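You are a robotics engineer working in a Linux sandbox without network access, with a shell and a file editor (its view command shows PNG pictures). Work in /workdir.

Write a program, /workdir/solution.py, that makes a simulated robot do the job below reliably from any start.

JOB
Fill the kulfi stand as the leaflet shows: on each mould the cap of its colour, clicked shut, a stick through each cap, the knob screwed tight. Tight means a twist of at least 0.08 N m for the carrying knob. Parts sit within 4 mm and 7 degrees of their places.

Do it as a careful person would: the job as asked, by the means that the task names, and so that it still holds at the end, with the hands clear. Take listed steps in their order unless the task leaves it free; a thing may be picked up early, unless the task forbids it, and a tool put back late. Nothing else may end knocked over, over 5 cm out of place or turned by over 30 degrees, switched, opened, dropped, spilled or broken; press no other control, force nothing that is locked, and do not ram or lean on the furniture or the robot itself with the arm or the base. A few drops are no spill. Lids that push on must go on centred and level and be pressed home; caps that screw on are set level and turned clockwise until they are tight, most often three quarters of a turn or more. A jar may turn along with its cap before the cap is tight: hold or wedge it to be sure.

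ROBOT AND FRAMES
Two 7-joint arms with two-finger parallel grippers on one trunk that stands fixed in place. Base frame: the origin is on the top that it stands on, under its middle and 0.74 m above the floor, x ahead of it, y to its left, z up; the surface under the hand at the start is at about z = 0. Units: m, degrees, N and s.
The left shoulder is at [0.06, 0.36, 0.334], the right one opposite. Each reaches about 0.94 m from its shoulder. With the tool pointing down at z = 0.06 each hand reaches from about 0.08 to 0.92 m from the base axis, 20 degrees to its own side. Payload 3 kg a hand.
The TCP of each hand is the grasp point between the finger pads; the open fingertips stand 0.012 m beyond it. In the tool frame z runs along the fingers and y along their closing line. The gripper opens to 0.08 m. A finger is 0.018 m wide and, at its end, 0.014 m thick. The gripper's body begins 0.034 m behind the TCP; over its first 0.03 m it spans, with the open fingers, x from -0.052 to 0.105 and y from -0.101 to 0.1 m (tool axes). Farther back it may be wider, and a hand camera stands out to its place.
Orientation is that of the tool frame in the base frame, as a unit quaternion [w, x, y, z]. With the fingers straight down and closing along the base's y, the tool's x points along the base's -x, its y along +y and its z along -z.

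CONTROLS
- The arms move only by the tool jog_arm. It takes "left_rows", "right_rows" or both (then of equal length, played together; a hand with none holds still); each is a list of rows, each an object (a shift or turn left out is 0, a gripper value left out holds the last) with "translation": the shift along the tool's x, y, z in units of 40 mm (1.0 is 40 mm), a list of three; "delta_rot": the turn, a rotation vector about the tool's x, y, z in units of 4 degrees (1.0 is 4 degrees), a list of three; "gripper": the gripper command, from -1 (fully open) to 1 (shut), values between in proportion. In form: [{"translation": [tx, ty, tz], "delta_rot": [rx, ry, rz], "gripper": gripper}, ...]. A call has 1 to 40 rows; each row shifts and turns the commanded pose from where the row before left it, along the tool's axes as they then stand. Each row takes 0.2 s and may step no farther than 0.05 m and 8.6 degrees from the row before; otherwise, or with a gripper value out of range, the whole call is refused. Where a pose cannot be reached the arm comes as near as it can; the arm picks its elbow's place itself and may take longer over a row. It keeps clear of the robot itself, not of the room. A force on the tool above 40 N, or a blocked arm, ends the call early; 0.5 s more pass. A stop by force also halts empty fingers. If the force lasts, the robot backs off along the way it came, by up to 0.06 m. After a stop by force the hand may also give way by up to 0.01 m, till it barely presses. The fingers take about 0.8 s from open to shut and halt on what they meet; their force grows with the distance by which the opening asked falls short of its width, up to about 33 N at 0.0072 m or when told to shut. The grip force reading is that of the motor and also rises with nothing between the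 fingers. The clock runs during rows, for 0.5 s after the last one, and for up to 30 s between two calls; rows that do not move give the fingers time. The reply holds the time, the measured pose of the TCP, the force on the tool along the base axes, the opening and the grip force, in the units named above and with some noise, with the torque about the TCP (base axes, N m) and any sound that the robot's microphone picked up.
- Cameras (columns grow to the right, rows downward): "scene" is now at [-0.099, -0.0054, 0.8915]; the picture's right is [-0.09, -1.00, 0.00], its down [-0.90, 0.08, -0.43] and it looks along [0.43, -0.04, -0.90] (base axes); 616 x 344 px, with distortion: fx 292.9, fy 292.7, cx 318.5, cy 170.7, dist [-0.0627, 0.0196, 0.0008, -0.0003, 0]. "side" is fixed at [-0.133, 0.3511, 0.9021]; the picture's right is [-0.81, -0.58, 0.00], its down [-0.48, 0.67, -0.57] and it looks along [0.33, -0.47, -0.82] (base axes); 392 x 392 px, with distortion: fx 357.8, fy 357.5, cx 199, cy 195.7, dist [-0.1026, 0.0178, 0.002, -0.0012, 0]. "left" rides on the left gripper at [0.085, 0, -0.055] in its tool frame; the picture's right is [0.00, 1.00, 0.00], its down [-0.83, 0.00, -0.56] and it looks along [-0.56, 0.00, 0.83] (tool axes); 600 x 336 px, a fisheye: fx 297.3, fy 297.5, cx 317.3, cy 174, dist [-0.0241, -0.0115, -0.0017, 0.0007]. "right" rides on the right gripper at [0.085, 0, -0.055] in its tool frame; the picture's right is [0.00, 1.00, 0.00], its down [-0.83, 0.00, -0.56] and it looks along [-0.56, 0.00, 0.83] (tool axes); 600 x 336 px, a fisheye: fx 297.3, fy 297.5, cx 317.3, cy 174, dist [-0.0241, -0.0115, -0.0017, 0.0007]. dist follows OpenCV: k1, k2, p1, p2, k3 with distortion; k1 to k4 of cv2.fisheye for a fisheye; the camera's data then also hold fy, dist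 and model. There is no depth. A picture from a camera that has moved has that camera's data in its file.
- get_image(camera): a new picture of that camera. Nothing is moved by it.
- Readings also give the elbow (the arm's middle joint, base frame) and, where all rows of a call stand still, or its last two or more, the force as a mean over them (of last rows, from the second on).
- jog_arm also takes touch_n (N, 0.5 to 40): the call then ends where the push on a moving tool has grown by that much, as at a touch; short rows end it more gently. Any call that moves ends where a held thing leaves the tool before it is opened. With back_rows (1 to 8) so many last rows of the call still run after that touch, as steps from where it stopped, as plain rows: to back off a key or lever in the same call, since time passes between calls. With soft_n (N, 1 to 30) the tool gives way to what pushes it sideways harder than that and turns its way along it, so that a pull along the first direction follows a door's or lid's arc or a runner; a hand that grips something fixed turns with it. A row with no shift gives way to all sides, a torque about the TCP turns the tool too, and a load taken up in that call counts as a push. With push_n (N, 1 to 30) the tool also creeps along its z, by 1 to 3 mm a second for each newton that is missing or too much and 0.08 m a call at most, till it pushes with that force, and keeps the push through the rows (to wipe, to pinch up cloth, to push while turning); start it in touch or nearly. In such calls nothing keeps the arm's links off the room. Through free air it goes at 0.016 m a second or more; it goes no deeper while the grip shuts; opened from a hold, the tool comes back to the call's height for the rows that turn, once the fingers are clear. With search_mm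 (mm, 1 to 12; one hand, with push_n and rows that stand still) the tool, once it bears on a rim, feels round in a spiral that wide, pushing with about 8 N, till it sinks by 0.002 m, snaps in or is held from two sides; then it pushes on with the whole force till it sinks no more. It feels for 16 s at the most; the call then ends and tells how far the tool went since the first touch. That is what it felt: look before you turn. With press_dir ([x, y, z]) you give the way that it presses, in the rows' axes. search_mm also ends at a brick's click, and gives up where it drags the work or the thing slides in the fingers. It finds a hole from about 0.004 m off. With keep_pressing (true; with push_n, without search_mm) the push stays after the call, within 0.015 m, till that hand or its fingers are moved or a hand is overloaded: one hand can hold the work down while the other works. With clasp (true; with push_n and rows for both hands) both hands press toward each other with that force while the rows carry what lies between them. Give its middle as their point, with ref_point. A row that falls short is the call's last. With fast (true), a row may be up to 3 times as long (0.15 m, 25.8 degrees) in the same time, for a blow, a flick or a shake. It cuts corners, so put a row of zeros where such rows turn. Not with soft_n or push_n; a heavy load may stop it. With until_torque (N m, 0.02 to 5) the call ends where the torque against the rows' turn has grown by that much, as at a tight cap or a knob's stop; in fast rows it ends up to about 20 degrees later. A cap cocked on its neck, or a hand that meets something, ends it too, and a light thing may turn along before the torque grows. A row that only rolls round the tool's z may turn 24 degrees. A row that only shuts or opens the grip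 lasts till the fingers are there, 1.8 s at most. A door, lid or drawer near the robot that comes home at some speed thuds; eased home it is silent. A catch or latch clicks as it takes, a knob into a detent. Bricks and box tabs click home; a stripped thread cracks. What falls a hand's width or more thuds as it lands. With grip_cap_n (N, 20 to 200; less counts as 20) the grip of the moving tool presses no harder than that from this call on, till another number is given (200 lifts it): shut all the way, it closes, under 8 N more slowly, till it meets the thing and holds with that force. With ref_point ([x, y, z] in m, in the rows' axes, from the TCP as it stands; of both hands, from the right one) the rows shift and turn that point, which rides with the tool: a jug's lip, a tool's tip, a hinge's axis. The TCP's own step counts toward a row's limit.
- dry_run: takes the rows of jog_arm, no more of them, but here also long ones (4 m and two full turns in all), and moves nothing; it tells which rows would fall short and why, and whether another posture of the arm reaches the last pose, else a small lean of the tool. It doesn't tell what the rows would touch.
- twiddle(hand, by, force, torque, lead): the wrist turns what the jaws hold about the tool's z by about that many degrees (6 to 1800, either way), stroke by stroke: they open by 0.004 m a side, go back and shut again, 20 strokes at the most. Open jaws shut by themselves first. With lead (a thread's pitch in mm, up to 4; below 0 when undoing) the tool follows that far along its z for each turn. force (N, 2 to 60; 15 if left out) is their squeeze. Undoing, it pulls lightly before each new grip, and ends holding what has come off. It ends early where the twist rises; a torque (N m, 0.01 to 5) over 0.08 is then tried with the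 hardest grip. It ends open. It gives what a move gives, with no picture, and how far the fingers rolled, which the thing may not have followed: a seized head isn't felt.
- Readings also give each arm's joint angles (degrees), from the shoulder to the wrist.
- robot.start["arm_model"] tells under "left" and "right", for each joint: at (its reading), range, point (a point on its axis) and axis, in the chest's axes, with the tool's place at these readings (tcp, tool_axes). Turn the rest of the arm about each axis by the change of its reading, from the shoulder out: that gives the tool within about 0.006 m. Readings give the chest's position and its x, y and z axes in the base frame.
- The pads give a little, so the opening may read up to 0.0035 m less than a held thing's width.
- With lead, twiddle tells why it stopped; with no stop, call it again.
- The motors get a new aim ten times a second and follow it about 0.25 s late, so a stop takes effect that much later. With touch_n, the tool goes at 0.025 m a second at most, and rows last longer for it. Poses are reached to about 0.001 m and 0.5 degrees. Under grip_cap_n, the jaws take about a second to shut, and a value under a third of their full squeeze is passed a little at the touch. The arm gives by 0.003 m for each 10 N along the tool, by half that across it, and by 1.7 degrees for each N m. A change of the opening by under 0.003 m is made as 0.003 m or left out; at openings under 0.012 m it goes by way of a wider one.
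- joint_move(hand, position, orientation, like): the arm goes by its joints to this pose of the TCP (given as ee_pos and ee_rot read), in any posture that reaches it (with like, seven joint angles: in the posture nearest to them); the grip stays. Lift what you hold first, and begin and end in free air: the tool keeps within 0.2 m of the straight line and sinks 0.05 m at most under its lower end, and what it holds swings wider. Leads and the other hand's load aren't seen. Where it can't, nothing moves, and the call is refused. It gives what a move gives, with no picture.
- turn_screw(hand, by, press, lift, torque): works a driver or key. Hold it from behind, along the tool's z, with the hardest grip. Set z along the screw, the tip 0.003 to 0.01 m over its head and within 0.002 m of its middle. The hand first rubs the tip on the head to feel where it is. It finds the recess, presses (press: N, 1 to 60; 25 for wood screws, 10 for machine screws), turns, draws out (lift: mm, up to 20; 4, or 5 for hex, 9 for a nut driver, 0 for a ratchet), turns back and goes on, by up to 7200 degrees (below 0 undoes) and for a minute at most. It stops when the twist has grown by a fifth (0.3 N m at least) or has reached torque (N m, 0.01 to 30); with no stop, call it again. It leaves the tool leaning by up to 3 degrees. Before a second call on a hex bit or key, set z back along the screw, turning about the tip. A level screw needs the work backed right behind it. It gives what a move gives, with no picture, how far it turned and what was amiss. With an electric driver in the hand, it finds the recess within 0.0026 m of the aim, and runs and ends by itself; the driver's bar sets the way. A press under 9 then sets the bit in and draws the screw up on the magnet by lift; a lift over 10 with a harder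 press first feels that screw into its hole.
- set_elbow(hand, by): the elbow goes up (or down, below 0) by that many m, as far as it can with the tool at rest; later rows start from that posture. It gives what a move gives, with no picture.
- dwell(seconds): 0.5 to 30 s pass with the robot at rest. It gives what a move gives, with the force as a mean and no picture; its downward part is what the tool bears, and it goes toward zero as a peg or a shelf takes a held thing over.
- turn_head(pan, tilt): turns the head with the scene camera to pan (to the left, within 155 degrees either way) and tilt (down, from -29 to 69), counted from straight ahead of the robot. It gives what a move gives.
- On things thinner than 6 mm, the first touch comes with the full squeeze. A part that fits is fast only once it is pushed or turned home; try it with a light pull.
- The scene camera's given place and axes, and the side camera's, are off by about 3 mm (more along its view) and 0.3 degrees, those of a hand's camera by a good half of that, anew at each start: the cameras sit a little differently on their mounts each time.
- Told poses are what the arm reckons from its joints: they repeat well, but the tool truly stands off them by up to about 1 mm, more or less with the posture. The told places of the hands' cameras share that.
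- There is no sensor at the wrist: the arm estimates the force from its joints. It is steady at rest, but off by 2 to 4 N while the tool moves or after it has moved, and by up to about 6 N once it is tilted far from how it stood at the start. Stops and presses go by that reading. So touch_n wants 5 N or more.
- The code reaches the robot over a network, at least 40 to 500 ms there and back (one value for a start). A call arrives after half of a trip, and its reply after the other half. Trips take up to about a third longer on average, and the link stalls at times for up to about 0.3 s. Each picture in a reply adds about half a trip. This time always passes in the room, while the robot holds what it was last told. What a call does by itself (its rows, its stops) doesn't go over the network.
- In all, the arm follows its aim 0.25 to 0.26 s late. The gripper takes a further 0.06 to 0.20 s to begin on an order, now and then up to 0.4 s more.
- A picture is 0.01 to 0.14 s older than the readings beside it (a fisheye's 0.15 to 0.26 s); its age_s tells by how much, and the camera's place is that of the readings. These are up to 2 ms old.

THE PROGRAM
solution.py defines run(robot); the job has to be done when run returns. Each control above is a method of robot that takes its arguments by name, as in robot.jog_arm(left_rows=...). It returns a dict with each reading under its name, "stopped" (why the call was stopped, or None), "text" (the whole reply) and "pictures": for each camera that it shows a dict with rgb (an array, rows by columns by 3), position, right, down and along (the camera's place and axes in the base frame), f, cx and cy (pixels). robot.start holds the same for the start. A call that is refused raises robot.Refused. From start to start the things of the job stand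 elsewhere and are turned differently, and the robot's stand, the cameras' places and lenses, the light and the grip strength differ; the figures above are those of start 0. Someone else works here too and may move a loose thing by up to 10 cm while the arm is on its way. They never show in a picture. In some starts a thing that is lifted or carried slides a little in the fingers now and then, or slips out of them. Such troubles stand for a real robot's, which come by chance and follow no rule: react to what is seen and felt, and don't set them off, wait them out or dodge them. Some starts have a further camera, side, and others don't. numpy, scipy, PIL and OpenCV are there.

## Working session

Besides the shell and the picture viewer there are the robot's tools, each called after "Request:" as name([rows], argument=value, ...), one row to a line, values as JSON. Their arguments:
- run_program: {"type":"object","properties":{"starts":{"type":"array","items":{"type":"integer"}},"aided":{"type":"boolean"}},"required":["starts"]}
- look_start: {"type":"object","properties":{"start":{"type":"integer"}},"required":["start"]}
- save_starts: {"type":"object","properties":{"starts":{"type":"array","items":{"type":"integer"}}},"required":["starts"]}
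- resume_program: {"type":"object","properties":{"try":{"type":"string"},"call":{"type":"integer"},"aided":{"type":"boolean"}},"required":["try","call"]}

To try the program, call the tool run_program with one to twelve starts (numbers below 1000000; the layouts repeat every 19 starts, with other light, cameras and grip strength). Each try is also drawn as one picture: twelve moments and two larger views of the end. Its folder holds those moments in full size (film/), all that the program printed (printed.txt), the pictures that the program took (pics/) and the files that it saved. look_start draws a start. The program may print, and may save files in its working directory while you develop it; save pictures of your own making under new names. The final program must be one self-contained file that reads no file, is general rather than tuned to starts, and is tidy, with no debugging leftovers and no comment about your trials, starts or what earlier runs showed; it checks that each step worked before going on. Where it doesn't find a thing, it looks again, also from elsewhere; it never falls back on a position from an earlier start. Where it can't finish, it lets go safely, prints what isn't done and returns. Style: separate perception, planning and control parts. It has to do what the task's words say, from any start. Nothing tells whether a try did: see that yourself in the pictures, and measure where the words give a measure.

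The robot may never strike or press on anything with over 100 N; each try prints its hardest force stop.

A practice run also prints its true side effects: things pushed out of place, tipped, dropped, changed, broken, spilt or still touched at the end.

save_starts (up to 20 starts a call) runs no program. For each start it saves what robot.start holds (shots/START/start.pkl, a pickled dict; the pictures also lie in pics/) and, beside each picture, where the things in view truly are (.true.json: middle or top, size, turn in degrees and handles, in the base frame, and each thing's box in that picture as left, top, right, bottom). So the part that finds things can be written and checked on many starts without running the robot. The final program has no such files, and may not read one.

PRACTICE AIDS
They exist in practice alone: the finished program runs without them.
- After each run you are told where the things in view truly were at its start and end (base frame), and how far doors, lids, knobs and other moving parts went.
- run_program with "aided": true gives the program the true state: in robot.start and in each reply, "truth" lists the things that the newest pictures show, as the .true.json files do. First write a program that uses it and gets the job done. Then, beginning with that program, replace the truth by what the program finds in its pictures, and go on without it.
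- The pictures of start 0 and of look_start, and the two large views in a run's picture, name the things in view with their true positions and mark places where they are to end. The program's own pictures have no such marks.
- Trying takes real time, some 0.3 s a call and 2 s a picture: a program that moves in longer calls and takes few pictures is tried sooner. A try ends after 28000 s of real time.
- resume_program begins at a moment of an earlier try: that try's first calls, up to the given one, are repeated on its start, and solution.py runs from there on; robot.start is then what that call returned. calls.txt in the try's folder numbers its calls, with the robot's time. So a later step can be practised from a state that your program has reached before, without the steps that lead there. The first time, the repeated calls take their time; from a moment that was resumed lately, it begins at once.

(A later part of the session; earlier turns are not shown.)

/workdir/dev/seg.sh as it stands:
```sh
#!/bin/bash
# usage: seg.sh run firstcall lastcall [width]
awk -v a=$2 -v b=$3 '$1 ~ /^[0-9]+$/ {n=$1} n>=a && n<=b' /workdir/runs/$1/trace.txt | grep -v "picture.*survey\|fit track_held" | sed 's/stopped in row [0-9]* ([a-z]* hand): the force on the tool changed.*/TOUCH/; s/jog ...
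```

Request:
run_program(starts=[19,38,39,40,41,42,43,44,45,46,47,48], aided=true)

```text
start 19: the program ran to its end; ended at 1386 s after 660 calls; force stops 0; side effects: none; picture: runs/029_start19/film.png
truly, at the start (base frame, m): kulfi stand middle [0.342, -0.079, 0.074], turned -169.0 degrees; mango mould middle [0.303, 0.115, 0.048], turned -90.0 degrees; bamboo stick middle [0.426, -0.292, 0.074], turned -83.0 degrees; pista mould middle [0.443, 0.275, 0.048], turned -90.0 degrees; bamboo stick middle [0.433, -0.341, 0.074], turned -83.0 degrees; rose mould middle [0.378, 0.185, 0.048], turned -90.0 degrees; bamboo stick middle [0.439, -0.391, 0.074], turned -83.0 degrees; malai mould middle [0.448, 0.115, 0.048], turned 121.0 degrees; bamboo stick middle [0.445, -0.441, 0.074], turned -83.0 degrees; jamun mould middle [0.164, 0.201, 0.044], turned 107.0 degrees; bamboo stick middle [0.451, -0.49, 0.074], turned -83.0 degrees; yellow mould cap middle [0.337, -0.383, 0.016], turned -83.0 degrees; green mould cap middle [0.248, -0.399, 0.016], turned -83.0 degrees; pink mould cap middle [0.332, -0.298, 0.016], turned -83.0 degrees; white mould cap middle [0.243, -0.314, 0.016], turned -83.0 degrees; purple mould cap middle [0.264, -0.483, 0.016], turned -83.0 degrees
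truly, at the end (base frame, m): kulfi stand middle [0.342, -0.079, 0.074], turned -169.0 degrees; mango mould middle [0.279, -0.071, 0.056], turned -98.0 degrees; bamboo stick middle [0.279, -0.072, 0.086], turned -53.0 degrees; pista mould middle [0.314, -0.136, 0.056], turned -87.0 degrees; bamboo stick middle [0.389, -0.123, 0.086], turned -86.0 degrees; rose mould middle [0.389, -0.123, 0.056], turned -88.0 degrees; bamboo stick middle [0.4, -0.048, 0.086], turned -47.0 degrees; malai mould middle [0.399, -0.048, 0.056], turned 119.0 degrees; bamboo stick middle [0.314, -0.137, 0.086], turned -75.0 degrees; jamun mould middle [0.173, 0.156, 0.017], turned 162.0 degrees; bamboo stick middle [0.451, -0.49, 0.074], turned -83.0 degrees; yellow mould cap middle [0.279, -0.071, 0.102], turned -55.0 degrees; green mould cap middle [0.314, -0.136, 0.102], turned -173.0 degrees; pink mould cap middle [0.389, -0.123, 0.102], turned -62.0 degrees; white mould cap middle [0.399, -0.048, 0.102], turned -14.0 degrees; purple mould cap middle [0.264, -0.483, 0.016], turned -83.0 degrees
yellow mould: the mould is not between the fingers; looking again
purple mould: the right hand was stopped: stopped in row 5 (right hand): the held thing left the tool; the commanded pose is now the measured one; looking again
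purple mould: the mould is not to be seen; looking again
purple mould: the mould is not to be seen; looking again
purple mould: the mould is not to be seen; looking again
purple mould: the mould is not to be seen; looking again
purple mould: the mould is not to be seen; looking again
Not done: purple mould (the mould is not to be seen)
Not done: purple cap (its mould is not done)
Not done: purple stick (its cap is not done)

start 38: the program ran to its end; ended at 1799 s after 910 calls; force stops 4, the hardest at 40 N; side effects: none; picture: runs/029_start38/film.png
truly, at the start (base frame, m): kulfi stand middle [0.342, -0.079, 0.074], turned -169.0 degrees; mango mould middle [0.303, 0.115, 0.048], turned -90.0 degrees; bamboo stick middle [0.426, -0.292, 0.074], turned -83.0 degrees; pista mould middle [0.443, 0.275, 0.048], turned -90.0 degrees; bamboo stick middle [0.432, -0.341, 0.074], turned -83.0 degrees; rose mould middle [0.378, 0.185, 0.048], turned -90.0 degrees; bamboo stick middle [0.439, -0.391, 0.074], turned -83.0 degrees; malai mould middle [0.448, 0.115, 0.048], turned 121.0 degrees; bamboo stick middle [0.445, -0.441, 0.074], turned -83.0 degrees; jamun mould middle [0.164, 0.201, 0.044], turned 107.0 degrees; bamboo stick middle [0.451, -0.49, 0.074], turned -83.0 degrees; yellow mould cap middle [0.337, -0.384, 0.016], turned -83.0 degrees; green mould cap middle [0.248, -0.4, 0.016], turned -83.0 degrees; pink mould cap middle [0.331, -0.299, 0.016], turned -83.0 degrees; white mould cap middle [0.243, -0.315, 0.016], turned -83.0 degrees; purple mould cap middle [0.264, -0.483, 0.016], turned -83.0 degrees
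truly, at the end (base frame, m): kulfi stand middle [0.342, -0.079, 0.074], turned -169.0 degrees; mango mould middle [0.279, -0.071, 0.056], turned -96.0 degrees; bamboo stick middle [0.279, -0.071, 0.086], turned -50.0 degrees; pista mould middle [0.315, -0.137, 0.056], turned -86.0 degrees; bamboo stick middle [0.432, -0.341, 0.074], turned -83.0 degrees; rose mould middle [0.388, -0.122, 0.056], turned -86.0 degrees; bamboo stick middle [0.438, -0.39, 0.074], turned -84.0 degrees; malai mould middle [0.399, -0.047, 0.056], turned 119.0 degrees; bamboo stick middle [0.388, -0.122, 0.086], turned -86.0 degrees; jamun mould middle [0.33, -0.016, 0.056], turned -137.0 degrees; bamboo stick middle [0.314, -0.138, 0.086], turned -75.0 degrees; yellow mould cap middle [0.279, -0.071, 0.102], turned 35.0 degrees; green mould cap middle [0.315, -0.137, 0.102], turned -174.0 degrees; pink mould cap middle [0.388, -0.122, 0.102], turned -76.0 degrees; white mould cap middle [0.243, -0.313, 0.016], turned -83.0 degrees; purple mould cap middle [0.263, -0.482, 0.016], turned -83.0 degrees
force on the tool passed its limit at 40 N (the readings are from after the stop); the commanded pose is now the measured one; looking again
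white cap: the left hand was stopped: stopped in row 2 (left hand): the force on the tool changed by as much as was asked; the commanded pose now lies on the row's line, as far along as the tool got; looking again
purple cap: the right hand was stopped: stopped in row 2 (right hand): the force on the tool changed by as much as was asked; the commanded pose now lies on the row's line, as far along as the tool got; looking again
white cap: the left hand was stopped: stopped in row 2 (left hand): the force on the tool changed by as much as was asked; the commanded pose now lies on the row's line, as far along as the tool got; looking again
purple cap: the right hand was stopped: stopped in row 2 (right hand): the force on the tool passed its limit at 40 N (the readings are from after the stop); the commanded pose is now the measured one; looking again
white cap: the left hand was stopped: stopped in row 2 (left hand): the force on the tool changed by as much as was asked; the commanded pose now lies on the row's line, as far along as the tool got; looking again
purple cap: the right hand was stopped: stopped in row 2 (right hand): the force on the tool passed its limit at 40 N (the readings are from after the stop); the commanded pose is now the measured one; looking again
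white cap: the left hand was stopped: stopped in row 2 (left hand): the force on the tool changed by as much as was asked; the commanded pose now lies on the row's line, as far along as the tool got; looking again
purple cap: the right hand was stopped: stopped in row 2 (right hand): the force on the tool passed its limit at 40 N (the readings are from after the stop); the commanded pose is now the measured one; looking again
black knob: the black knob is not where it was; looking again
green stick: the bamboo stick is not where it was; looking again
Not done: white cap (the left hand was stopped: stopped in row 2 (left hand): the force on the tool changed by as much as was asked; the commanded pose now lies on the row's line, as far along as the tool got)
Not done: purple cap (the right hand was stopped: stopped in row 2 (right hand): the force on the tool passed its limit at 40 N (the readings are from after the stop); the commanded pose is now the measured one)
Not done: white stick (its cap is not done)
Not done: purple stick (its cap is not done)

start 39: the program ran to its end; ended at 1023 s after 543 calls; force stops 0; side effects: none; picture: runs/029_start39/film.png
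truly, at the start (base frame, m): kulfi stand middle [0.401, 0.002, 0.074], turned -172.0 degrees; mango mould middle [0.303, 0.215, 0.048], turned -90.0 degrees; bamboo stick middle [0.453, -0.205, 0.074], turned -95.0 degrees; pista mould middle [0.443, 0.375, 0.048], turned -90.0 degrees; bamboo stick middle [0.449, -0.255, 0.074], turned -95.0 degrees; rose mould middle [0.378, 0.285, 0.048], turned -90.0 degrees; bamboo stick middle [0.444, -0.305, 0.074], turned -95.0 degrees; malai mould middle [0.401, 0.177, 0.048], turned 103.0 degrees; bamboo stick middle [0.44, -0.355, 0.074], turned -95.0 degrees; jamun mould middle [0.162, 0.248, 0.044], turned -23.0 degrees; bamboo stick middle [0.436, -0.404, 0.074], turned -95.0 degrees; yellow mould cap middle [0.346, -0.276, 0.016], turned -95.0 degrees; green mould cap middle [0.256, -0.273, 0.016], turned -95.0 degrees; pink mould cap middle [0.359, -0.192, 0.016], turned -95.0 degrees; white mould cap middle [0.269, -0.189, 0.016], turned -95.0 degrees; purple mould cap middle [0.254, -0.359, 0.016], turned -95.0 degrees
truly, at the end (base frame, m): kulfi stand middle [0.401, 0.002, 0.074], turned -172.0 degrees; mango mould middle [0.338, 0.014, 0.056], turned -100.0 degrees; bamboo stick middle [0.339, 0.014, 0.086], turned -47.0 degrees; pista mould middle [0.371, -0.055, 0.056], turned -86.0 degrees; bamboo stick middle [0.459, 0.03, 0.086], turned -11.0 degrees; rose mould middle [0.446, -0.044, 0.056], turned -91.0 degrees; bamboo stick middle [0.392, 0.065, 0.086], turned -91.0 degrees; malai mould middle [0.459, 0.029, 0.056], turned 94.0 degrees; bamboo stick middle [0.446, -0.045, 0.086], turned -91.0 degrees; jamun mould middle [0.393, 0.065, 0.056], turned 105.0 degrees; bamboo stick middle [0.37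, -0.055, 0.086], turned -96.0 degrees; yellow mould cap middle [0.338, 0.014, 0.102], turned -60.0 degrees; green mould cap middle [0.371, -0.055, 0.102], turned 128.0 degrees; pink mould cap middle [0.446, -0.044, 0.102], turned -76.0 degrees; white mould cap middle [0.459, 0.029, 0.102], turned -119.0 degrees; purple mould cap middle [0.393, 0.065, 0.102], turned 33.0 degrees

start 40: the program ran to its end; ended at 1157 s after 605 calls; force stops 0; side effects: none; picture: runs/029_start40/film.png
truly, at the start (base frame, m): kulfi stand middle [0.367, -0.092, 0.074], turned 163.0 degrees; mango mould middle [0.28, 0.112, 0.048], turned -86.0 degrees; bamboo stick middle [0.451, -0.293, 0.074], turned -90.0 degrees; pista mould middle [0.408, 0.282, 0.048], turned -86.0 degrees; bamboo stick middle [0.451, -0.343, 0.074], turned -90.0 degrees; rose mould middle [0.349, 0.187, 0.048], turned -86.0 degrees; bamboo stick middle [0.45, -0.393, 0.074], turned -90.0 degrees; malai mould middle [0.41, 0.126, 0.048], turned -76.0 degrees; bamboo stick middle [0.45, -0.443, 0.074], turned -90.0 degrees; jamun mould middle [0.219, 0.29, 0.048], turned -98.0 degrees; bamboo stick middle [0.45, -0.493, 0.074], turned -90.0 degrees; yellow mould cap middle [0.351, -0.373, 0.016], turned -90.0 degrees; green mould cap middle [0.261, -0.377, 0.016], turned -90.0 degrees; pink mould cap middle [0.356, -0.288, 0.016], turned -90.0 degrees; white mould cap middle [0.266, -0.292, 0.016], turned -90.0 degrees; purple mould cap middle [0.265, -0.462, 0.016], turned -90.0 degrees
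truly, at the end (base frame, m): kulfi stand middle [0.364, -0.094, 0.074], turned 162.0 degrees; mango mould middle [0.312, -0.056, 0.056], turned -107.0 degrees; bamboo stick middle [0.313, -0.055, 0.086], turned -81.0 degrees; pista mould middle [0.313, -0.131, 0.056], turned -94.0 degrees; bamboo stick middle [0.429, -0.094, 0.086], turned -45.0 degrees; rose mould middle [0.384, -0.154, 0.056], turned -84.0 degrees; bamboo stick middle [0.451, -0.393, 0.074], turned -90.0 degrees; malai mould middle [0.428, -0.094, 0.056], turned -77.0 degrees; bamboo stick middle [0.385, -0.154, 0.086], turned -87.0 degrees; jamun mould middle [0.244, 0.227, 0.021], turned -143.0 degrees; bamboo stick middle [0.313, -0.131, 0.086], turned -99.0 degrees; yellow mould cap middle [0.312, -0.056, 0.102], turned -86.0 degrees; green mould cap middle [0.313, -0.131, 0.102], turned 161.0 degrees; pink mould cap middle [0.384, -0.154, 0.102], turned -102.0 degrees; white mould cap middle [0.428, -0.094, 0.102], turned -41.0 degrees; purple mould cap middle [0.265, -0.462, 0.016], turned -90.0 degrees
purple mould: the right hand was stopped: stopped in row 6 (right hand): the held thing left the tool; the commanded pose is now the measured one; looking again
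purple mould: the mould is not to be seen; looking again
purple mould: the mould is not to be seen; looking again
purple mould: the mould is not to be seen; looking again
purple mould: the mould is not to be seen; looking again
purple mould: the mould is not to be seen; looking again
Not done: purple mould (the mould is not to be seen)
Not done: purple cap (its mould is not done)
Not done: purple stick (its cap is not done)

start 41: the program ran to its end; ended at 1261 s after 700 calls; force stops 0; side effects: none; picture: runs/029_start41/film.png
truly, at the start (base frame, m): kulfi stand middle [0.401, -0.057, 0.074], turned -78.0 degrees; mango mould middle [0.288, 0.137, 0.048], turned -87.0 degrees; bamboo stick middle [0.459, -0.258, 0.074], turned -88.0 degrees; pista mould middle [0.419, 0.304, 0.048], turned -87.0 degrees; bamboo stick middle [0.461, -0.308, 0.074], turned -88.0 degrees; rose mould middle [0.359, 0.211, 0.048], turned -87.0 degrees; bamboo stick middle [0.462, -0.358, 0.074], turned -88.0 degrees; malai mould middle [0.425, 0.135, 0.048], turned -46.0 degrees; bamboo stick middle [0.464, -0.408, 0.074], turned -88.0 degrees; jamun mould middle [0.289, 0.252, 0.048], turned -43.0 degrees; bamboo stick middle [0.465, -0.458, 0.074], turned -88.0 degrees; yellow mould cap middle [0.362, -0.341, 0.016], turned -88.0 degrees; green mould cap middle [0.272, -0.349, 0.016], turned -88.0 degrees; pink mould cap middle [0.364, -0.256, 0.016], turned -88.0 degrees; white mould cap middle [0.274, -0.264, 0.016], turned -88.0 degrees; purple mould cap middle [0.279, -0.434, 0.016], turned -88.0 degrees
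truly, at the end (base frame, m): kulfi stand middle [0.401, -0.057, 0.074], turned -78.0 degrees; mango mould middle [0.338, -0.071, 0.056], turned -90.0 degrees; bamboo stick middle [0.338, -0.072, 0.086], turned -123.0 degrees; pista mould middle [0.394, -0.122, 0.056], turned -95.0 degrees; bamboo stick middle [0.46, -0.084, 0.086], turned -65.0 degrees; rose mould middle [0.46, -0.084, 0.056], turned -82.0 degrees; bamboo stick middle [0.445, -0.009, 0.086], turned -40.0 degrees; malai mould middle [0.444, -0.01, 0.056], turned -43.0 degrees; bamboo stick middle [0.394, -0.121, 0.086], turned -81.0 degrees; jamun mould middle [0.369, -0.002, 0.056], turned -100.0 degrees; bamboo stick middle [0.369, -0.001, 0.086], turned -83.0 degrees; yellow mould cap middle [0.338, -0.071, 0.102], turned -112.0 degrees; green mould cap middle [0.394, -0.122, 0.102], turned -150.0 degrees; pink mould cap middle [0.46, -0.084, 0.102], turned -53.0 degrees; white mould cap middle [0.444, -0.01, 0.102], turned -90.0 degrees; purple mould cap middle [0.369, -0.002, 0.102], turned -43.0 degrees
black knob: the black knob is not where it was; looking again
black knob: the black knob is not where it was; looking again
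black knob: the black knob is not where it was; looking again
black knob: the knob did not come tight; looking again
black knob: the knob is not to be seen; looking again
black knob: the knob is not to be seen; looking again
Not done: black knob (the knob is not to be seen)

start 42: the program ran to its end; ended at 1103 s after 528 calls; force stops 0; side effects: none; picture: runs/029_start42/film.png
truly, at the start (base frame, m): kulfi stand middle [0.422, 0.033, 0.074], turned -87.0 degrees; mango mould middle [0.287, 0.214, 0.048], turned -91.0 degrees; bamboo stick middle [0.454, -0.173, 0.074], turned -88.0 degrees; pista mould middle [0.43, 0.371, 0.048], turned -91.0 degrees; bamboo stick middle [0.456, -0.223, 0.074], turned -88.0 degrees; rose mould middle [0.363, 0.283, 0.048], turned -91.0 degrees; bamboo stick middle [0.458, -0.273, 0.074], turned -88.0 degrees; malai mould middle [0.471, 0.219, 0.048], turned -145.0 degrees; bamboo stick middle [0.46, -0.323, 0.074], turned -88.0 degrees; jamun mould middle [0.241, 0.395, 0.048], turned 15.0 degrees; bamboo stick middle [0.462, -0.373, 0.074], turned -88.0 degrees; yellow mould cap middle [0.357, -0.257, 0.016], turned -88.0 degrees; green mould cap middle [0.268, -0.266, 0.016], turned -88.0 degrees; pink mould cap middle [0.359, -0.172, 0.016], turned -88.0 degrees; white mould cap middle [0.269, -0.181, 0.016], turned -88.0 degrees; purple mould cap middle [0.276, -0.351, 0.016], turned -88.0 degrees
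truly, at the end (base frame, m): kulfi stand middle [0.422, 0.033, 0.074], turned -87.0 degrees; mango mould middle [0.358, 0.028, 0.056], turned -121.0 degrees; bamboo stick middle [0.358, 0.029, 0.086], turned -40.0 degrees; pista mould middle [0.406, -0.029, 0.056], turned -112.0 degrees; bamboo stick middle [0.473, 0.074, 0.086], turned -4.0 degrees; rose mould middle [0.477, -0.002, 0.056], turned -93.0 degrees; bamboo stick middle [0.398, 0.092, 0.086], turned -88.0 degrees; malai mould middle [0.472, 0.073, 0.056], turned -141.0 degrees; bamboo stick middle [0.406, -0.029, 0.086], turned -90.0 degrees; jamun mould middle [0.399, 0.092, 0.056], turned 129.0 degrees; bamboo stick middle [0.477, -0.002, 0.086], turned -78.0 degrees; yellow mould cap middle [0.358, 0.028, 0.102], turned -119.0 degrees; green mould cap middle [0.406, -0.029, 0.102], turned -145.0 degrees; pink mould cap middle [0.477, -0.002, 0.102], turned -57.0 degrees; white mould cap middle [0.472, 0.073, 0.102], turned -101.0 degrees; purple mould cap middle [0.399, 0.092, 0.102], turned -6.0 degrees

start 43: the program ran to its end; ended at 1141 s after 581 calls; force stops 0; side effects: none; picture: runs/029_start43/film.png
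truly, at the start (base frame, m): kulfi stand middle [0.423, 0.021, 0.074], turned 101.0 degrees; mango mould middle [0.299, 0.209, 0.048], turned -87.0 degrees; bamboo stick middle [0.436, -0.197, 0.074], turned -90.0 degrees; pista mould middle [0.432, 0.375, 0.048], turned -87.0 degrees; bamboo stick middle [0.436, -0.247, 0.074], turned -90.0 degrees; rose mould middle [0.371, 0.282, 0.048], turned -87.0 degrees; bamboo stick middle [0.436, -0.297, 0.074], turned -90.0 degrees; malai mould middle [0.476, 0.178, 0.048], turned -129.0 degrees; bamboo stick middle [0.436, -0.347, 0.074], turned -90.0 degrees; jamun mould middle [0.259, 0.427, 0.048], turned -124.0 degrees; bamboo stick middle [0.436, -0.397, 0.074], turned -90.0 degrees; yellow mould cap middle [0.336, -0.276, 0.016], turned -90.0 degrees; green mould cap middle [0.246, -0.281, 0.016], turned -90.0 degrees; pink mould cap middle [0.342, -0.191, 0.016], turned -90.0 degrees; white mould cap middle [0.252, -0.196, 0.016], turned -90.0 degrees; purple mould cap middle [0.251, -0.366, 0.016], turned -90.0 degrees
truly, at the end (base frame, m): kulfi stand middle [0.423, 0.02, 0.074], turned 101.0 degrees; mango mould middle [0.365, 0.048, 0.056], turned -98.0 degrees; bamboo stick middle [0.365, 0.047, 0.086], turned -70.0 degrees; pista mould middle [0.379, -0.027, 0.056], turned -87.0 degrees; bamboo stick middle [0.431, 0.084, 0.086], turned -67.0 degrees; rose mould middle [0.454, -0.036, 0.056], turned -59.0 degrees; bamboo stick middle [0.486, 0.032, 0.086], turned -34.0 degrees; malai mould middle [0.486, 0.032, 0.056], turned -137.0 degrees; bamboo stick middle [0.379, -0.027, 0.086], turned -89.0 degrees; jamun mould middle [0.431, 0.083, 0.056], turned 6.0 degrees; bamboo stick middle [0.454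, -0.036, 0.086], turned -91.0 degrees; yellow mould cap middle [0.365, 0.048, 0.102], turned -76.0 degrees; green mould cap middle [0.379, -0.027, 0.102], turned 117.0 degrees; pink mould cap middle [0.454, -0.036, 0.102], turned -91.0 degrees; white mould cap middle [0.486, 0.032, 0.102], turned -134.0 degrees; purple mould cap middle [0.431, 0.083, 0.102], turned -23.0 degrees
purple cap: the purple cap is not where it was; looking again

start 44: the program ran to its end; ended at 1010 s after 542 calls; force stops 0; side effects: none; picture: runs/029_start44/film.png
truly, at the start (base frame, m): kulfi stand middle [0.387, 0.016, 0.074], turned 117.0 degrees; mango mould middle [0.303, 0.215, 0.048], turned -90.0 degrees; bamboo stick middle [0.417, -0.196, 0.074], turned -79.0 degrees; pista mould middle [0.443, 0.375, 0.048], turned -90.0 degrees; bamboo stick middle [0.426, -0.245, 0.074], turned -79.0 degrees; rose mould middle [0.378, 0.285, 0.048], turned -90.0 degrees; bamboo stick middle [0.435, -0.294, 0.074], turned -79.0 degrees; malai mould middle [0.403, 0.185, 0.048], turned 91.0 degrees; bamboo stick middle [0.444, -0.343, 0.074], turned -79.0 degrees; jamun mould middle [0.243, 0.376, 0.048], turned -34.0 degrees; bamboo stick middle [0.453, -0.393, 0.074], turned -79.0 degrees; yellow mould cap middle [0.333, -0.293, 0.016], turned -79.0 degrees; green mould cap middle [0.245, -0.315, 0.016], turned -79.0 degrees; pink mould cap middle [0.322, -0.209, 0.016], turned -79.0 degrees; white mould cap middle [0.235, -0.23, 0.016], turned -79.0 degrees; purple mould cap middle [0.266, -0.397, 0.016], turned -79.0 degrees
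truly, at the end (base frame, m): kulfi stand middle [0.387, 0.016, 0.074], turned 117.0 degrees; mango mould middle [0.323, 0.026, 0.056], turned -99.0 degrees; bamboo stick middle [0.323, 0.026, 0.086], turned -54.0 degrees; pista mould middle [0.358, -0.041, 0.056], turned -98.0 degrees; bamboo stick middle [0.432, -0.03, 0.086], turned -82.0 degrees; rose mould middle [0.433, -0.029, 0.056], turned -90.0 degrees; bamboo stick middle [0.376, 0.08, 0.086], turned -81.0 degrees; malai mould middle [0.445, 0.045, 0.056], turned 83.0 degrees; bamboo stick middle [0.358, -0.04, 0.086], turned -78.0 degrees; jamun mould middle [0.377, 0.079, 0.056], turned 71.0 degrees; bamboo stick middle [0.445, 0.046, 0.086], turned -18.0 degrees; yellow mould cap middle [0.323, 0.026, 0.102], turned -58.0 degrees; green mould cap middle [0.358, -0.041, 0.102], turned -159.0 degrees; pink mould cap middle [0.433, -0.029, 0.102], turned -74.0 degrees; white mould cap middle [0.445, 0.045, 0.102], turned -111.0 degrees; purple mould cap middle [0.377, 0.079, 0.102], turned -30.0 degrees

start 45: the program ran to its end; ended at 1063 s after 556 calls; force stops 0; side effects: none; picture: runs/029_start45/film.png
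truly, at the start (base frame, m): kulfi stand middle [0.341, 0.105, 0.074], turned -25.0 degrees; mango mould middle [0.28, 0.324, 0.048], turned -92.0 degrees; bamboo stick middle [0.436, -0.098, 0.074], turned -91.0 degrees; pista mould middle [0.427, 0.478, 0.048], turned -92.0 degrees; bamboo stick middle [0.435, -0.148, 0.074], turned -91.0 degrees; rose mould middle [0.358, 0.391, 0.048], turned -92.0 degrees; bamboo stick middle [0.434, -0.198, 0.074], turned -91.0 degrees; malai mould middle [0.469, 0.291, 0.048], turned -45.0 degrees; bamboo stick middle [0.432, -0.248, 0.074], turned -91.0 degrees; jamun mould middle [0.324, 0.458, 0.048], turned 138.0 degrees; bamboo stick middle [0.431, -0.298, 0.074], turned -91.0 degrees; yellow mould cap middle [0.334, -0.175, 0.016], turned -91.0 degrees; green mould cap middle [0.244, -0.178, 0.016], turned -91.0 degrees; pink mould cap middle [0.341, -0.091, 0.016], turned -91.0 degrees; white mould cap middle [0.251, -0.093, 0.016], turned -91.0 degrees; purple mould cap middle [0.247, -0.263, 0.016], turned -91.0 degrees
truly, at the end (base frame, m): kulfi stand middle [0.341, 0.105, 0.074], turned -25.0 degrees; mango mould middle [0.277, 0.113, 0.056], turned -154.0 degrees; bamboo stick middle [0.277, 0.114, 0.086], turned -52.0 degrees; pista mould middle [0.314, 0.047, 0.056], turned -101.0 degrees; bamboo stick middle [0.388, 0.062, 0.086], turned -88.0 degrees; rose mould middle [0.388, 0.062, 0.056], turned -118.0 degrees; bamboo stick middle [0.398, 0.137, 0.086], turned -108.0 degrees; malai mould middle [0.397, 0.136, 0.056], turned -51.0 degrees; bamboo stick middle [0.328, 0.167, 0.086], turned -94.0 degrees; jamun mould middle [0.328, 0.168, 0.056], turned -63.0 degrees; bamboo stick middle [0.314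, 0.046, 0.086], turned 8.0 degrees; yellow mould cap middle [0.277, 0.113, 0.102], turned -143.0 degrees; green mould cap middle [0.314, 0.047, 0.102], turned 130.0 degrees; pink mould cap middle [0.388, 0.062, 0.102], turned -69.0 degrees; white mould cap middle [0.397, 0.136, 0.102], turned -117.0 degrees; purple mould cap middle [0.328, 0.168, 0.102], turned -21.0 degrees
yellow mould: the right hand was stopped: stopped in row 5 (right hand): the held thing left the tool; the commanded pose is now the measured one; looking again

start 46: the program ran to its end; ended at 1189 s after 558 calls; force stops 0; side effects: none; picture: runs/029_start46/film.png
truly, at the start (base frame, m): kulfi stand middle [0.405, -0.061, 0.074], turned -94.0 degrees; mango mould middle [0.303, 0.165, 0.048], turned -90.0 degrees; bamboo stick middle [0.443, -0.25, 0.074], turned -86.0 degrees; pista mould middle [0.443, 0.325, 0.048], turned -90.0 degrees; bamboo stick middle [0.446, -0.3, 0.074], turned -86.0 degrees; rose mould middle [0.378, 0.235, 0.048], turned -90.0 degrees; bamboo stick middle [0.45, -0.35, 0.074], turned -86.0 degrees; malai mould middle [0.46, 0.137, 0.048], turned 14.0 degrees; bamboo stick middle [0.453, -0.399, 0.074], turned -86.0 degrees; jamun mould middle [0.179, 0.206, 0.044], turned -78.0 degrees; bamboo stick middle [0.457, -0.449, 0.074], turned -86.0 degrees; yellow mould cap middle [0.348, -0.337, 0.016], turned -86.0 degrees; green mould cap middle [0.259, -0.348, 0.016], turned -86.0 degrees; pink mould cap middle [0.348, -0.251, 0.016], turned -86.0 degrees; white mould cap middle [0.258, -0.263, 0.016], turned -86.0 degrees; purple mould cap middle [0.27, -0.432, 0.016], turned -86.0 degrees
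truly, at the end (base frame, m): kulfi stand middle [0.405, -0.061, 0.074], turned -94.0 degrees; mango mould middle [0.341, -0.057, 0.056], turned -94.0 degrees; bamboo stick middle [0.341, -0.056, 0.086], turned -49.0 degrees; pista mould middle [0.381, -0.121, 0.056], turned -83.0 degrees; bamboo stick middle [0.39, 0.002, 0.086], turned -46.0 degrees; rose mould middle [0.454, -0.103, 0.056], turned -123.0 degrees; bamboo stick middle [0.381, -0.121, 0.086], turned -68.0 degrees; malai mould middle [0.46, -0.028, 0.056], turned 11.0 degrees; bamboo stick middle [0.454, -0.103, 0.086], turned -81.0 degrees; jamun mould middle [0.39, 0.001, 0.056], turned 113.0 degrees; bamboo stick middle [0.46, -0.028, 0.086], turned -13.0 degrees; yellow mould cap middle [0.341, -0.057, 0.102], turned -51.0 degrees; green mould cap middle [0.381, -0.121, 0.102], turned -151.0 degrees; pink mould cap middle [0.454, -0.103, 0.102], turned -66.0 degrees; white mould cap middle [0.46, -0.028, 0.102], turned -104.0 degrees; purple mould cap middle [0.39, 0.001, 0.102], turned -49.0 degrees
green stick: the left hand was stopped: stopped in row 4 (left hand): the held thing left the tool; the commanded pose is now the measured one; looking again

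start 47: the program ran to its end; ended at 1060 s after 561 calls; force stops 0; side effects: none; picture: runs/029_start47/film.png
truly, at the start (base frame, m): kulfi stand middle [0.421, 0.008, 0.074], turned -83.0 degrees; mango mould middle [0.296, 0.194, 0.048], turned -87.0 degrees; bamboo stick middle [0.414, -0.182, 0.074], turned -83.0 degrees; pista mould middle [0.427, 0.361, 0.048], turned -87.0 degrees; bamboo stick middle [0.419, -0.232, 0.074], turned -83.0 degrees; rose mould middle [0.367, 0.268, 0.048], turned -87.0 degrees; bamboo stick middle [0.425, -0.282, 0.074], turned -83.0 degrees; malai mould middle [0.461, 0.167, 0.048], turned 63.0 degrees; bamboo stick middle [0.431, -0.331, 0.074], turned -83.0 degrees; jamun mould middle [0.241, 0.344, 0.048], turned 160.0 degrees; bamboo stick middle [0.437, -0.381, 0.074], turned -83.0 degrees; yellow mould cap middle [0.324, -0.273, 0.016], turned -83.0 degrees; green mould cap middle [0.235, -0.289, 0.016], turned -83.0 degrees; pink mould cap middle [0.319, -0.188, 0.016], turned -83.0 degrees; white mould cap middle [0.23, -0.204, 0.016], turned -83.0 degrees; purple mould cap middle [0.249, -0.372, 0.016], turned -83.0 degrees
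truly, at the end (base frame, m): kulfi stand middle [0.42, 0.007, 0.074], turned -83.0 degrees; mango mould middle [0.356, -0.001, 0.056], turned -114.0 degrees; bamboo stick middle [0.356, -0.001, 0.086], turned -36.0 degrees; pista mould middle [0.408, -0.056, 0.056], turned -118.0 degrees; bamboo stick middle [0.393, 0.066, 0.086], turned -93.0 degrees; rose mould middle [0.476, -0.024, 0.056], turned -115.0 degrees; bamboo stick middle [0.468, 0.052, 0.086], turned -1.0 degrees; malai mould middle [0.468, 0.051, 0.056], turned 71.0 degrees; bamboo stick middle [0.477, -0.024, 0.086], turned -74.0 degrees; jamun mould middle [0.393, 0.066, 0.056], turned -127.0 degrees; bamboo stick middle [0.408, -0.056, 0.086], turned -85.0 degrees; yellow mould cap middle [0.356, -0.001, 0.102], turned -41.0 degrees; green mould cap middle [0.408, -0.056, 0.102], turned -169.0 degrees; pink mould cap middle [0.476, -0.024, 0.102], turned -53.0 degrees; white mould cap middle [0.468, 0.051, 0.102], turned -100.0 degrees; purple mould cap middle [0.393, 0.066, 0.102], turned -87.0 degrees
purple cap: the purple cap is not where it was; looking again

start 48: the program ran to its end; ended at 1432 s after 625 calls; force stops 0; side effects: none; picture: runs/029_start48/film.png
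truly, at the start (base frame, m): kulfi stand middle [0.34, 0.108, 0.074], turned -16.0 degrees; mango mould middle [0.253, 0.315, 0.048], turned -90.0 degrees; bamboo stick middle [0.405, -0.086, 0.074], turned -89.0 degrees; pista mould middle [0.393, 0.475, 0.048], turned -90.0 degrees; bamboo stick middle [0.406, -0.136, 0.074], turned -89.0 degrees; rose mould middle [0.328, 0.385, 0.048], turned -90.0 degrees; bamboo stick middle [0.407, -0.186, 0.074], turned -89.0 degrees; malai mould middle [0.451, 0.319, 0.048], turned -77.0 degrees; bamboo stick middle [0.408, -0.236, 0.074], turned -89.0 degrees; jamun mould middle [0.271, 0.413, 0.048], turned 95.0 degrees; bamboo stick middle [0.409, -0.286, 0.074], turned -89.0 degrees; yellow mould cap middle [0.306, -0.168, 0.016], turned -89.0 degrees; green mould cap middle [0.217, -0.175, 0.016], turned -89.0 degrees; pink mould cap middle [0.31, -0.083, 0.016], turned -89.0 degrees; white mould cap middle [0.22, -0.09, 0.016], turned -89.0 degrees; purple mould cap middle [0.223, -0.26, 0.016], turned -89.0 degrees
truly, at the end (base frame, m): kulfi stand middle [0.34, 0.108, 0.074], turned -16.0 degrees; mango mould middle [0.276, 0.106, 0.056], turned 73.0 degrees; bamboo stick middle [0.277, 0.106, 0.086], turned -43.0 degrees; pista mould middle [0.321, 0.046, 0.056], turned -103.0 degrees; bamboo stick middle [0.322, 0.046, 0.086], turned -106.0 degrees; rose mould middle [0.394, 0.072, 0.056], turned -94.0 degrees; bamboo stick middle [0.318, 0.168, 0.086], turned -89.0 degrees; malai mould middle [0.391, 0.148, 0.056], turned -89.0 degrees; bamboo stick middle [0.392, 0.148, 0.086], turned -97.0 degrees; jamun mould middle [0.318, 0.168, 0.056], turned -116.0 degrees; bamboo stick middle [0.394, 0.072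, 0.086], turned -80.0 degrees; yellow mould cap middle [0.276, 0.105, 0.103], turned -47.0 degrees; green mould cap middle [0.321, 0.046, 0.102], turned 108.0 degrees; pink mould cap middle [0.394, 0.072, 0.102], turned -63.0 degrees; white mould cap middle [0.391, 0.148, 0.102], turned -111.0 degrees; purple mould cap middle [0.318, 0.168, 0.102], turned -19.0 degrees
green cap: the green cap is not where it was; looking again
purple stick: there is no way to carry the stick; looking again
```

```bash
cd /workdir && python3 dev/sum.py 029
```

```text
029_start19 t1386 real 1480 cpu 153 conf {'mould': 0.32, 'cap': 0.41, 'knob': 0.52, 'stick': 0.35} search wh-stick
      @16: joint_move was refused: it found no way there; nothing moved
      yellow-mould@50: the mould is not between the fingers
      green-mould@89: SLID mould by [-2.5 -0.4 3.1] turn 0.1 
      purple-mould@175: the right hand was stopped: stopped in row 5 (right hand): the held thing left the tool
      purple-mould@209: the mould is not to be seen
      purple-mould@238: the mould is not to be seen
      purple-mould@267: the mould is not to be seen
      purple-mould@296: the mould is not to be seen
      purple-mould@324: the mould is not to be seen
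      yellow-cap@364: SLID cap by [-2.6 0. 1.4] turn 1.3 
   >> Not done: purple mould (the mould is not to be seen)
   >> Not done: purple cap (its mould is not done)
   >> Not done: purple stick (its cap is not done)
029_start38 t1798 real 1898 cpu 216 conf {'mould': 0.38, 'cap': 0.4, 'knob': 0.44, 'stick': 0.36} search bl-knob
      @16: joint_move was refused: it found no way there; nothing moved
      yellow-cap@198: SLID cap by [ 1.1 0.2 -3.3] turn 0.0 
      pink-cap@284: the left hand was stopped: stopped in row 2 (left hand): the force on the tool changed 
      white-cap@317: the left hand was stopped: stopped in row 2 (left hand): the force on the tool changed 
      purple-cap@350: the right hand was stopped: stopped in row 2 (right hand): the force on the tool change
      white-cap@415: the left hand was stopped: stopped in row 2 (left hand): the force on the tool changed 
      purple-cap@444: the right hand was stopped: stopped in row 2 (right hand): the force on the tool passed
      white-cap@477: the left hand was stopped: stopped in row 2 (left hand): the force on the tool changed 
      purple-cap@510: the right hand was stopped: stopped in row 2 (right hand): the force on the tool change
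      white-cap@539: the left hand was stopped: stopped in row 2 (left hand): the force on the tool changed 
      purple-cap@571: the right hand was stopped: stopped in row 2 (right hand): the force on the tool passed
      white-cap@603: the left hand was stopped: stopped in row 2 (left hand): the force on the tool changed 
      purple-cap@632: the right hand was stopped: stopped in row 2 (right hand): the force on the tool passed
      white-cap@664: the left hand was stopped: stopped in row 2 (left hand): the force on the tool changed 
      purple-cap@696: the right hand was stopped: stopped in row 2 (right hand): the force on the tool passed
      black-knob@724: the black knob is not where it was
      black-knob@764: SLID knob by [ 3.4 0.1 -5.1] turn 1.6 
      green-stick@820: the bamboo stick is not where it was
      pink-stick@863: SLID stick by [-0. -0. -3.3] turn 0.0 
   >> Not done: white cap (the left hand was stopped: stopped in row 2 (left hand): the force on the tool changed by as much as was asked; the commanded pos
   >> Not done: purple cap (the right hand was stopped: stopped in row 2 (right hand): the force on the tool passed its limit at 40 N (the readings are from
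   >> Not done: white stick (its cap is not done)
   >> Not done: purple stick (its cap is not done)
029_start39 t1023 real 1193 cpu 90 conf {'mould': 0.43, 'cap': 0.43, 'knob': 0.46, 'stick': 0.34} search bl-knob
      @16: joint_move was refused: it found no way there; nothing moved
029_start40 t1157 real 1289 cpu 124 conf {'mould': 0.39, 'cap': 0.47, 'knob': 0.52, 'stick': 0.4} search gr-mould bl-knob
      @16: joint_move was refused: it found no way there; nothing moved
      yellow-mould@42: SLID mould by [-2. -0.1 2.5] turn 0.0 
      green-mould@77: SLID mould by [-1.9 -0. 2.2] turn 0.9 
      pink-mould@106: SLID mould by [-2.3 0. 2.2] turn 0.0 
      purple-mould@164: thud
      purple-mould@164: the right hand was stopped: stopped in row 6 (right hand): the held thing left the tool
      purple-mould@190: the mould is not to be seen
      purple-mould@219: the mould is not to be seen
      purple-mould@245: the mould is not to be seen
      purple-mould@271: the mould is not to be seen
      purple-mould@297: the mould is not to be seen
   >> Not done: purple mould (the mould is not to be seen)
   >> Not done: purple cap (its mould is not done)
   >> Not done: purple stick (its cap is not done)
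029_start41 t1261 real 1328 cpu 142 conf {'mould': 0.38, 'cap': 0.45, 'stick': 0.41} search 
      @16: joint_move was refused: it found no way there; nothing moved
      black-knob@354: the black knob is not where it was
      black-knob@386: the black knob is not where it was
      black-knob@421: the black knob is not where it was
      black-knob@463: SLID knob by [-3.2 -0.5 2.6] turn 6.0 
      black-knob@479: the knob did not come tight
      black-knob@504: the knob is not to be seen
      black-knob@530: the knob is not to be seen
   >> Not done: black knob (the knob is not to be seen)
029_start42 t1103 real 1239 cpu 85 conf {'mould': 0.39, 'cap': 0.42, 'knob': 0.4, 'stick': 0.47} search pu-mould bl-knob
      @17: joint_move was refused: it found no way there; nothing moved
029_start43 t1141 real 1310 cpu 101 conf {'mould': 0.4, 'cap': 0.43, 'knob': 0.44, 'stick': 0.44} search bl-knob
      @14: joint_move was refused: it found no way there; nothing moved
      purple-cap@329: the purple cap is not where it was
029_start44 t1010 real 1198 cpu 88 conf {'mould': 0.4, 'cap': 0.4, 'knob': 0.44, 'stick': 0.43} search pu-mould bl-knob
      @16: joint_move was refused: it found no way there; nothing moved
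      purple-cap@340: SLID cap by [-2.6 0. 2. ] turn 0.0 
029_start45 t1063 real 1273 cpu 106 conf {'mould': 0.42, 'cap': 0.43, 'knob': 0.41, 'stick': 0.47} search bl-knob
      @17: joint_move was refused: it found no way there; nothing moved
      yellow-mould@42: the right hand was stopped: stopped in row 5 (right hand): the held thing left the tool
029_start46 t1188 real 1354 cpu 93 conf {'mould': 0.42, 'cap': 0.46, 'knob': 0.38, 'stick': 0.36} search bl-knob
      @16: joint_move was refused: it found no way there; nothing moved
      black-knob@356: SLID knob by [ 3.1 0.1 -4.7] turn 0.8 
      green-stick@417: the left hand was stopped: stopped in row 4 (left hand): the held thing left the tool; 
029_start47 t1060 real 1242 cpu 98 conf {'mould': 0.38, 'cap': 0.43, 'knob': 0.4, 'stick': 0.37} search gr-mould bl-knob
      @16: joint_move was refused: it found no way there; nothing moved
      white-mould@130: SLID mould by [-2.2 0.1 2.2] turn 0.0 
      purple-cap@318: the purple cap is not where it was
029_start48 t1431 real 1582 cpu 115 conf {'mould': 0.42, 'cap': 0.4, 'knob': 0.45, 'stick': 0.4} search bl-knob
      @17: joint_move was refused: it found no way there; nothing moved
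      green-cap@233: the green cap is not where it was
      purple-stick@562: there is no way to carry the stick
```

```bash
cd /workdir; dev/seg.sh 029_start38 276 286 190; dev/seg.sh 029_start38 309 318 190; dev/seg.sh 029_start38 436 445 190; dev/seg.sh 029_start38 1 18 170; export OMP_NUM_THREADS=1; python3 - <<'EOF'
import pickle,glob
for d in sorted(glob.glob('runs/029_*')):
    L=pickle.load(open(d+'/log.pkl','rb')); print(d,[(p['mount']*1000).round(1).tolist() for p in (L[2],L[6])])
EOF
```

```text
276 t475.9 l j1 [ 0.3715 -0.237 0.31 ] [129.9 -0.3] F[-1.6 0.5 -0.2] w0.0675 q[61,23,2,90,-1,67,-167] 
277 t477.4 l j4 [ 0.3324 -0.3017 0.2192] [129.9 -0.3] F[-0.6 -0.7 1.7] w0.0675 q[64,36,4,83,-3,61,-161] 
278 t478.2 l j1 [ 0.3323 -0.3015 0.2195] [129.9 -0.3] F[-0.6 -0.6 1.7] w0.0675 q[64,36,4,83,-3,61,-161] 
 picture 49 pink-cap sight<pick
 fit track_part n1 r10 support 0.76 foot [ 0.3327 -0.2968 0. ] moved [0.7 5.2 0. ] turn [0. 0. 0.]
281 t486.9 l j6 ouch_n=7.0 [ 0.3328 -0.2968 0.0547] [129.9 -0.3] F[-0.3 -0.9 0.5] w0.0675 q[66,50,2,85,-2,45,-161] 
 picture 50 pink-cap sight<pick
 fit track_part n1 r10 support 0.39 foot [ 0.3307 -0.2968 0. ] moved [-2. 0.1 0. ] turn [0. 0. 0.]
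284 t490.9 l j2 ouch_n=7.0 [ 0.3301 -0.2964 0.0163] [129.9 -0.3] F[-1. -0.2 2.4] w0.0675 q[65,54,3,84,-3,42,-161] ["TOUCH
!! the left hand was stopped: TOUCH
285 t492.9 l j7 [ 0.3302 -0.2956 0.2196] [129.9 -0.1] F[ 0.1 -0.5 1.2] w0.0675 q[64,35,4,85,-3,60,-161] 
286 t494.4 l j4 [ 0.3714 -0.2347 0.3096] [129.9 0.1] F[1.1 0.9 0.6] w0.0675 q[58,23,5,91,-2,66,-166] 
309 t539.4 l j1 [ 0.3009 -0.2606 0.3101] [164.9 -0.2] F[-1.1 -0.6 1.7] w0.0675 q[18,41,68,90,-39,76,-104] 
310 t540.8 l j4 [ 0.2441 -0.3179 0.2195] [164.9 -0.2] F[-0.6 0.3 1. ] w0.0675 q[33,50,59,85,-44,70,-97] 
311 t541.6 l j1 [ 0.2441 -0.3178 0.2198] [164.9 -0.2] F[-0.4 -0.1 0.9] w0.0675 q[33,50,59,85,-44,70,-97] 
 picture 56 white-cap sight<pick
 fit track_part n1 r10 support 0.73 foot [ 0.243 -0.313 0. ] moved [-1. 5. 0.] turn [0. 0. 0.]
314 t550.3 l j6 ouch_n=7.0 [ 0.2428 -0.3128 0.0545] [164.9 -0.2] F[-0.9 0.2 1.2] w0.0675 q[37,63,49,86,-54,57,-93] 
 picture 57 white-cap sight<pick
 fit track_part n1 r10 support 0.42 foot [ 0.2408 -0.314 0. ] moved [-2.2 -1.1 0. ] turn [0. 0. 0.]
317 t553.9 l j2 ouch_n=7.0 [ 0.2414 -0.314 0.0239] [164.9 -0.3] F[ 1.1 -0.9 2. ] w0.0675 q[39,66,47,85,-55,55,-93] ["TOUCH
!! the left hand was stopped: TOUCH
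318 t556.0 l j7 [ 0.2414 -0.313 0.2198] [165.1 -0.1] F[-0.4 -0.1 1.4] w0.0675 q[32,49,59,87,-44,69,-97] 
436 t776.5 r j1 [ 0.3236 -0.5228 0.3101] [135. -26.1] F[ 1.6 1.5 -1.4] w0.0683 q[-49,-25,13,144,8,86,-176] 
437 t778.0 r j4 [ 0.264 -0.4857 0.2199] [135. -26.1] F[ 3.4 -0.4 -1.6] w0.0683 q[-47,-30,13,163,10,73,-178] 
438 t782.3 r j4 ouch_n=7.0 [ 0.2643 -0.4858 0.1267] [135.1 -26.1] F[ 2.7 0.3 -1. ] w0.0683 q[-46,-14,13,167,10,52,-177] 
 picture 84 purple-cap sight<pick
 fit track_part n1 r10 support 0.64 foot [ 0.2622 -0.4816 0. ] moved [-1.8 4.4 0. ] turn [0. 0. 0.]
441 t787.2 r j3 ouch_n=7.0 [ 0.2626 -0.4817 0.0567] [135.1 -26.1] F[ 1.3 -0.7 -0.4] w0.0683 q[-46,3,13,167,8,36,-176] 
 picture 85 purple-cap sight<pick
 fit track_part n1 r10 support 0.27 foot [ 0.2615 -0.479 0. ] moved [-0.7 2.6 0. ] turn [0. 0. 0.]
444 t791.1 r j2 ouch_n=7.0 [ 0.2618 -0.4796 0.0192] [135.1 -26.1] F[ 3.8 -0.7 -0.2] w0.0683 q[-49,13,14,166,3,28,-173] [']
!! the right hand was stopped: stopped in row 2 (right hand): the force on the tool passed its limit at 40 N (the readings are from after the stop); the commanded pose is now the measured on
445 t793.1 r j7 [ 0.262 -0.4802 0.2205] [135.1 -25.8] F[ 1.1 0.4 -0.2] w0.0683 q[-48,-32,14,164,11,73,-178] [']
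1 t0.8 l j1 [ 0.6358 -0.0051 0.3403] [-0. 0.] F[ 0.1 0.1 -0.7] w0.08 q[28,24,6,84,-2,72,34] 
2 t3.2 l j8 [ 0.4198 -0.0051 0.3402] [-0. -0.1] F[-0.1 0.1 0.2] w0.08 q[34,-6,12,125,1,62,44] 
 picture 0 get_ready<do
5 t6.0 r j4 [ 0.4902 -0.4687 0.3409] [-0.3 -0.1] F[ 2.5 -0.2 -1.5] w0.08 q[-15,-18,1,137,0,61,-14] 
6 t7.3 r j3 [ 0.4196 -0.4686 0.3412] [-0.3 -0.2] F[ 1.9 -0.8 -1.3] w0.08 q[-16,-31,-1,148,-1,63,-16] 
 picture 1 get_ready<do
9 t11.5 r joi [ 0.2093 -0.7927 0.3861] [-18.3 -7.8] F[ 1.5 1.1 -0.2] w0.08 q[-1,-24,-70,118,1,85,-46] 0.9 
10 t13.0 l joi [0.3902 0.0698 0.3498] [ 0.1 29. ] F[-0.8 0.9 2.2] w0.08 q[29,-5,5,120,16,90,30] 7.6 
13 t16.0 l joi [0.2897 0.2099 0.3506] [ 0.2 29. ] F[-0.8 0.8 1.7] w0.08 q[28,-33,-3,146,10,93,24] 0.8 
16 t19.9 l joi [0.3904 0.3298 0.3502] [ 0.1 28.9] F[-0.4 0. 2.3] w0.08 q[-32,-24,32,134,10,95,-7] 1.3 
!! joint_move was refused: it found no way there; nothing moved
REFUSED joint_move joint_move was refused: it found no way there; nothing moved
runs/029_start19 [[86.5, 0.3, -56.6], [86.7, 1.5, -59.8]]
runs/029_start38 [[83.3, 0.6, -53.2], [83.1, 2.2, -53.3]]
runs/029_start39 [[84.8, 1.2, -53.5], [83.3, -1.2, -54.7]]
runs/029_start40 [[88.3, 0.5, -59.2], [85.4, -0.1, -54.5]]
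runs/029_start41 [[84.1, 2.2, -55.1], [84.9, 1.0, -56.4]]
runs/029_start42 [[84.8, 2.1, -53.7], [83.2, 0.7, -50.2]]
runs/029_start43 [[86.5, -1.3, -53.7], [84.5, 0.3, -53.1]]
runs/029_start44 [[85.8, 0.0, -58.4], [84.9, 0.7, -57.3]]
runs/029_start45 [[82.0, -2.1, -53.2], [86.4, -0.9, -54.7]]
runs/029_start46 [[84.0, 0.9, -53.2], [86.3, 2.5, -53.1]]
runs/029_start47 [[82.8, 0.9, -52.4], [84.2, -2.3, -53.0]]
runs/029_start48 [[86.6, 1.1, -55.8], [82.0, -0.9, -52.6]]
```

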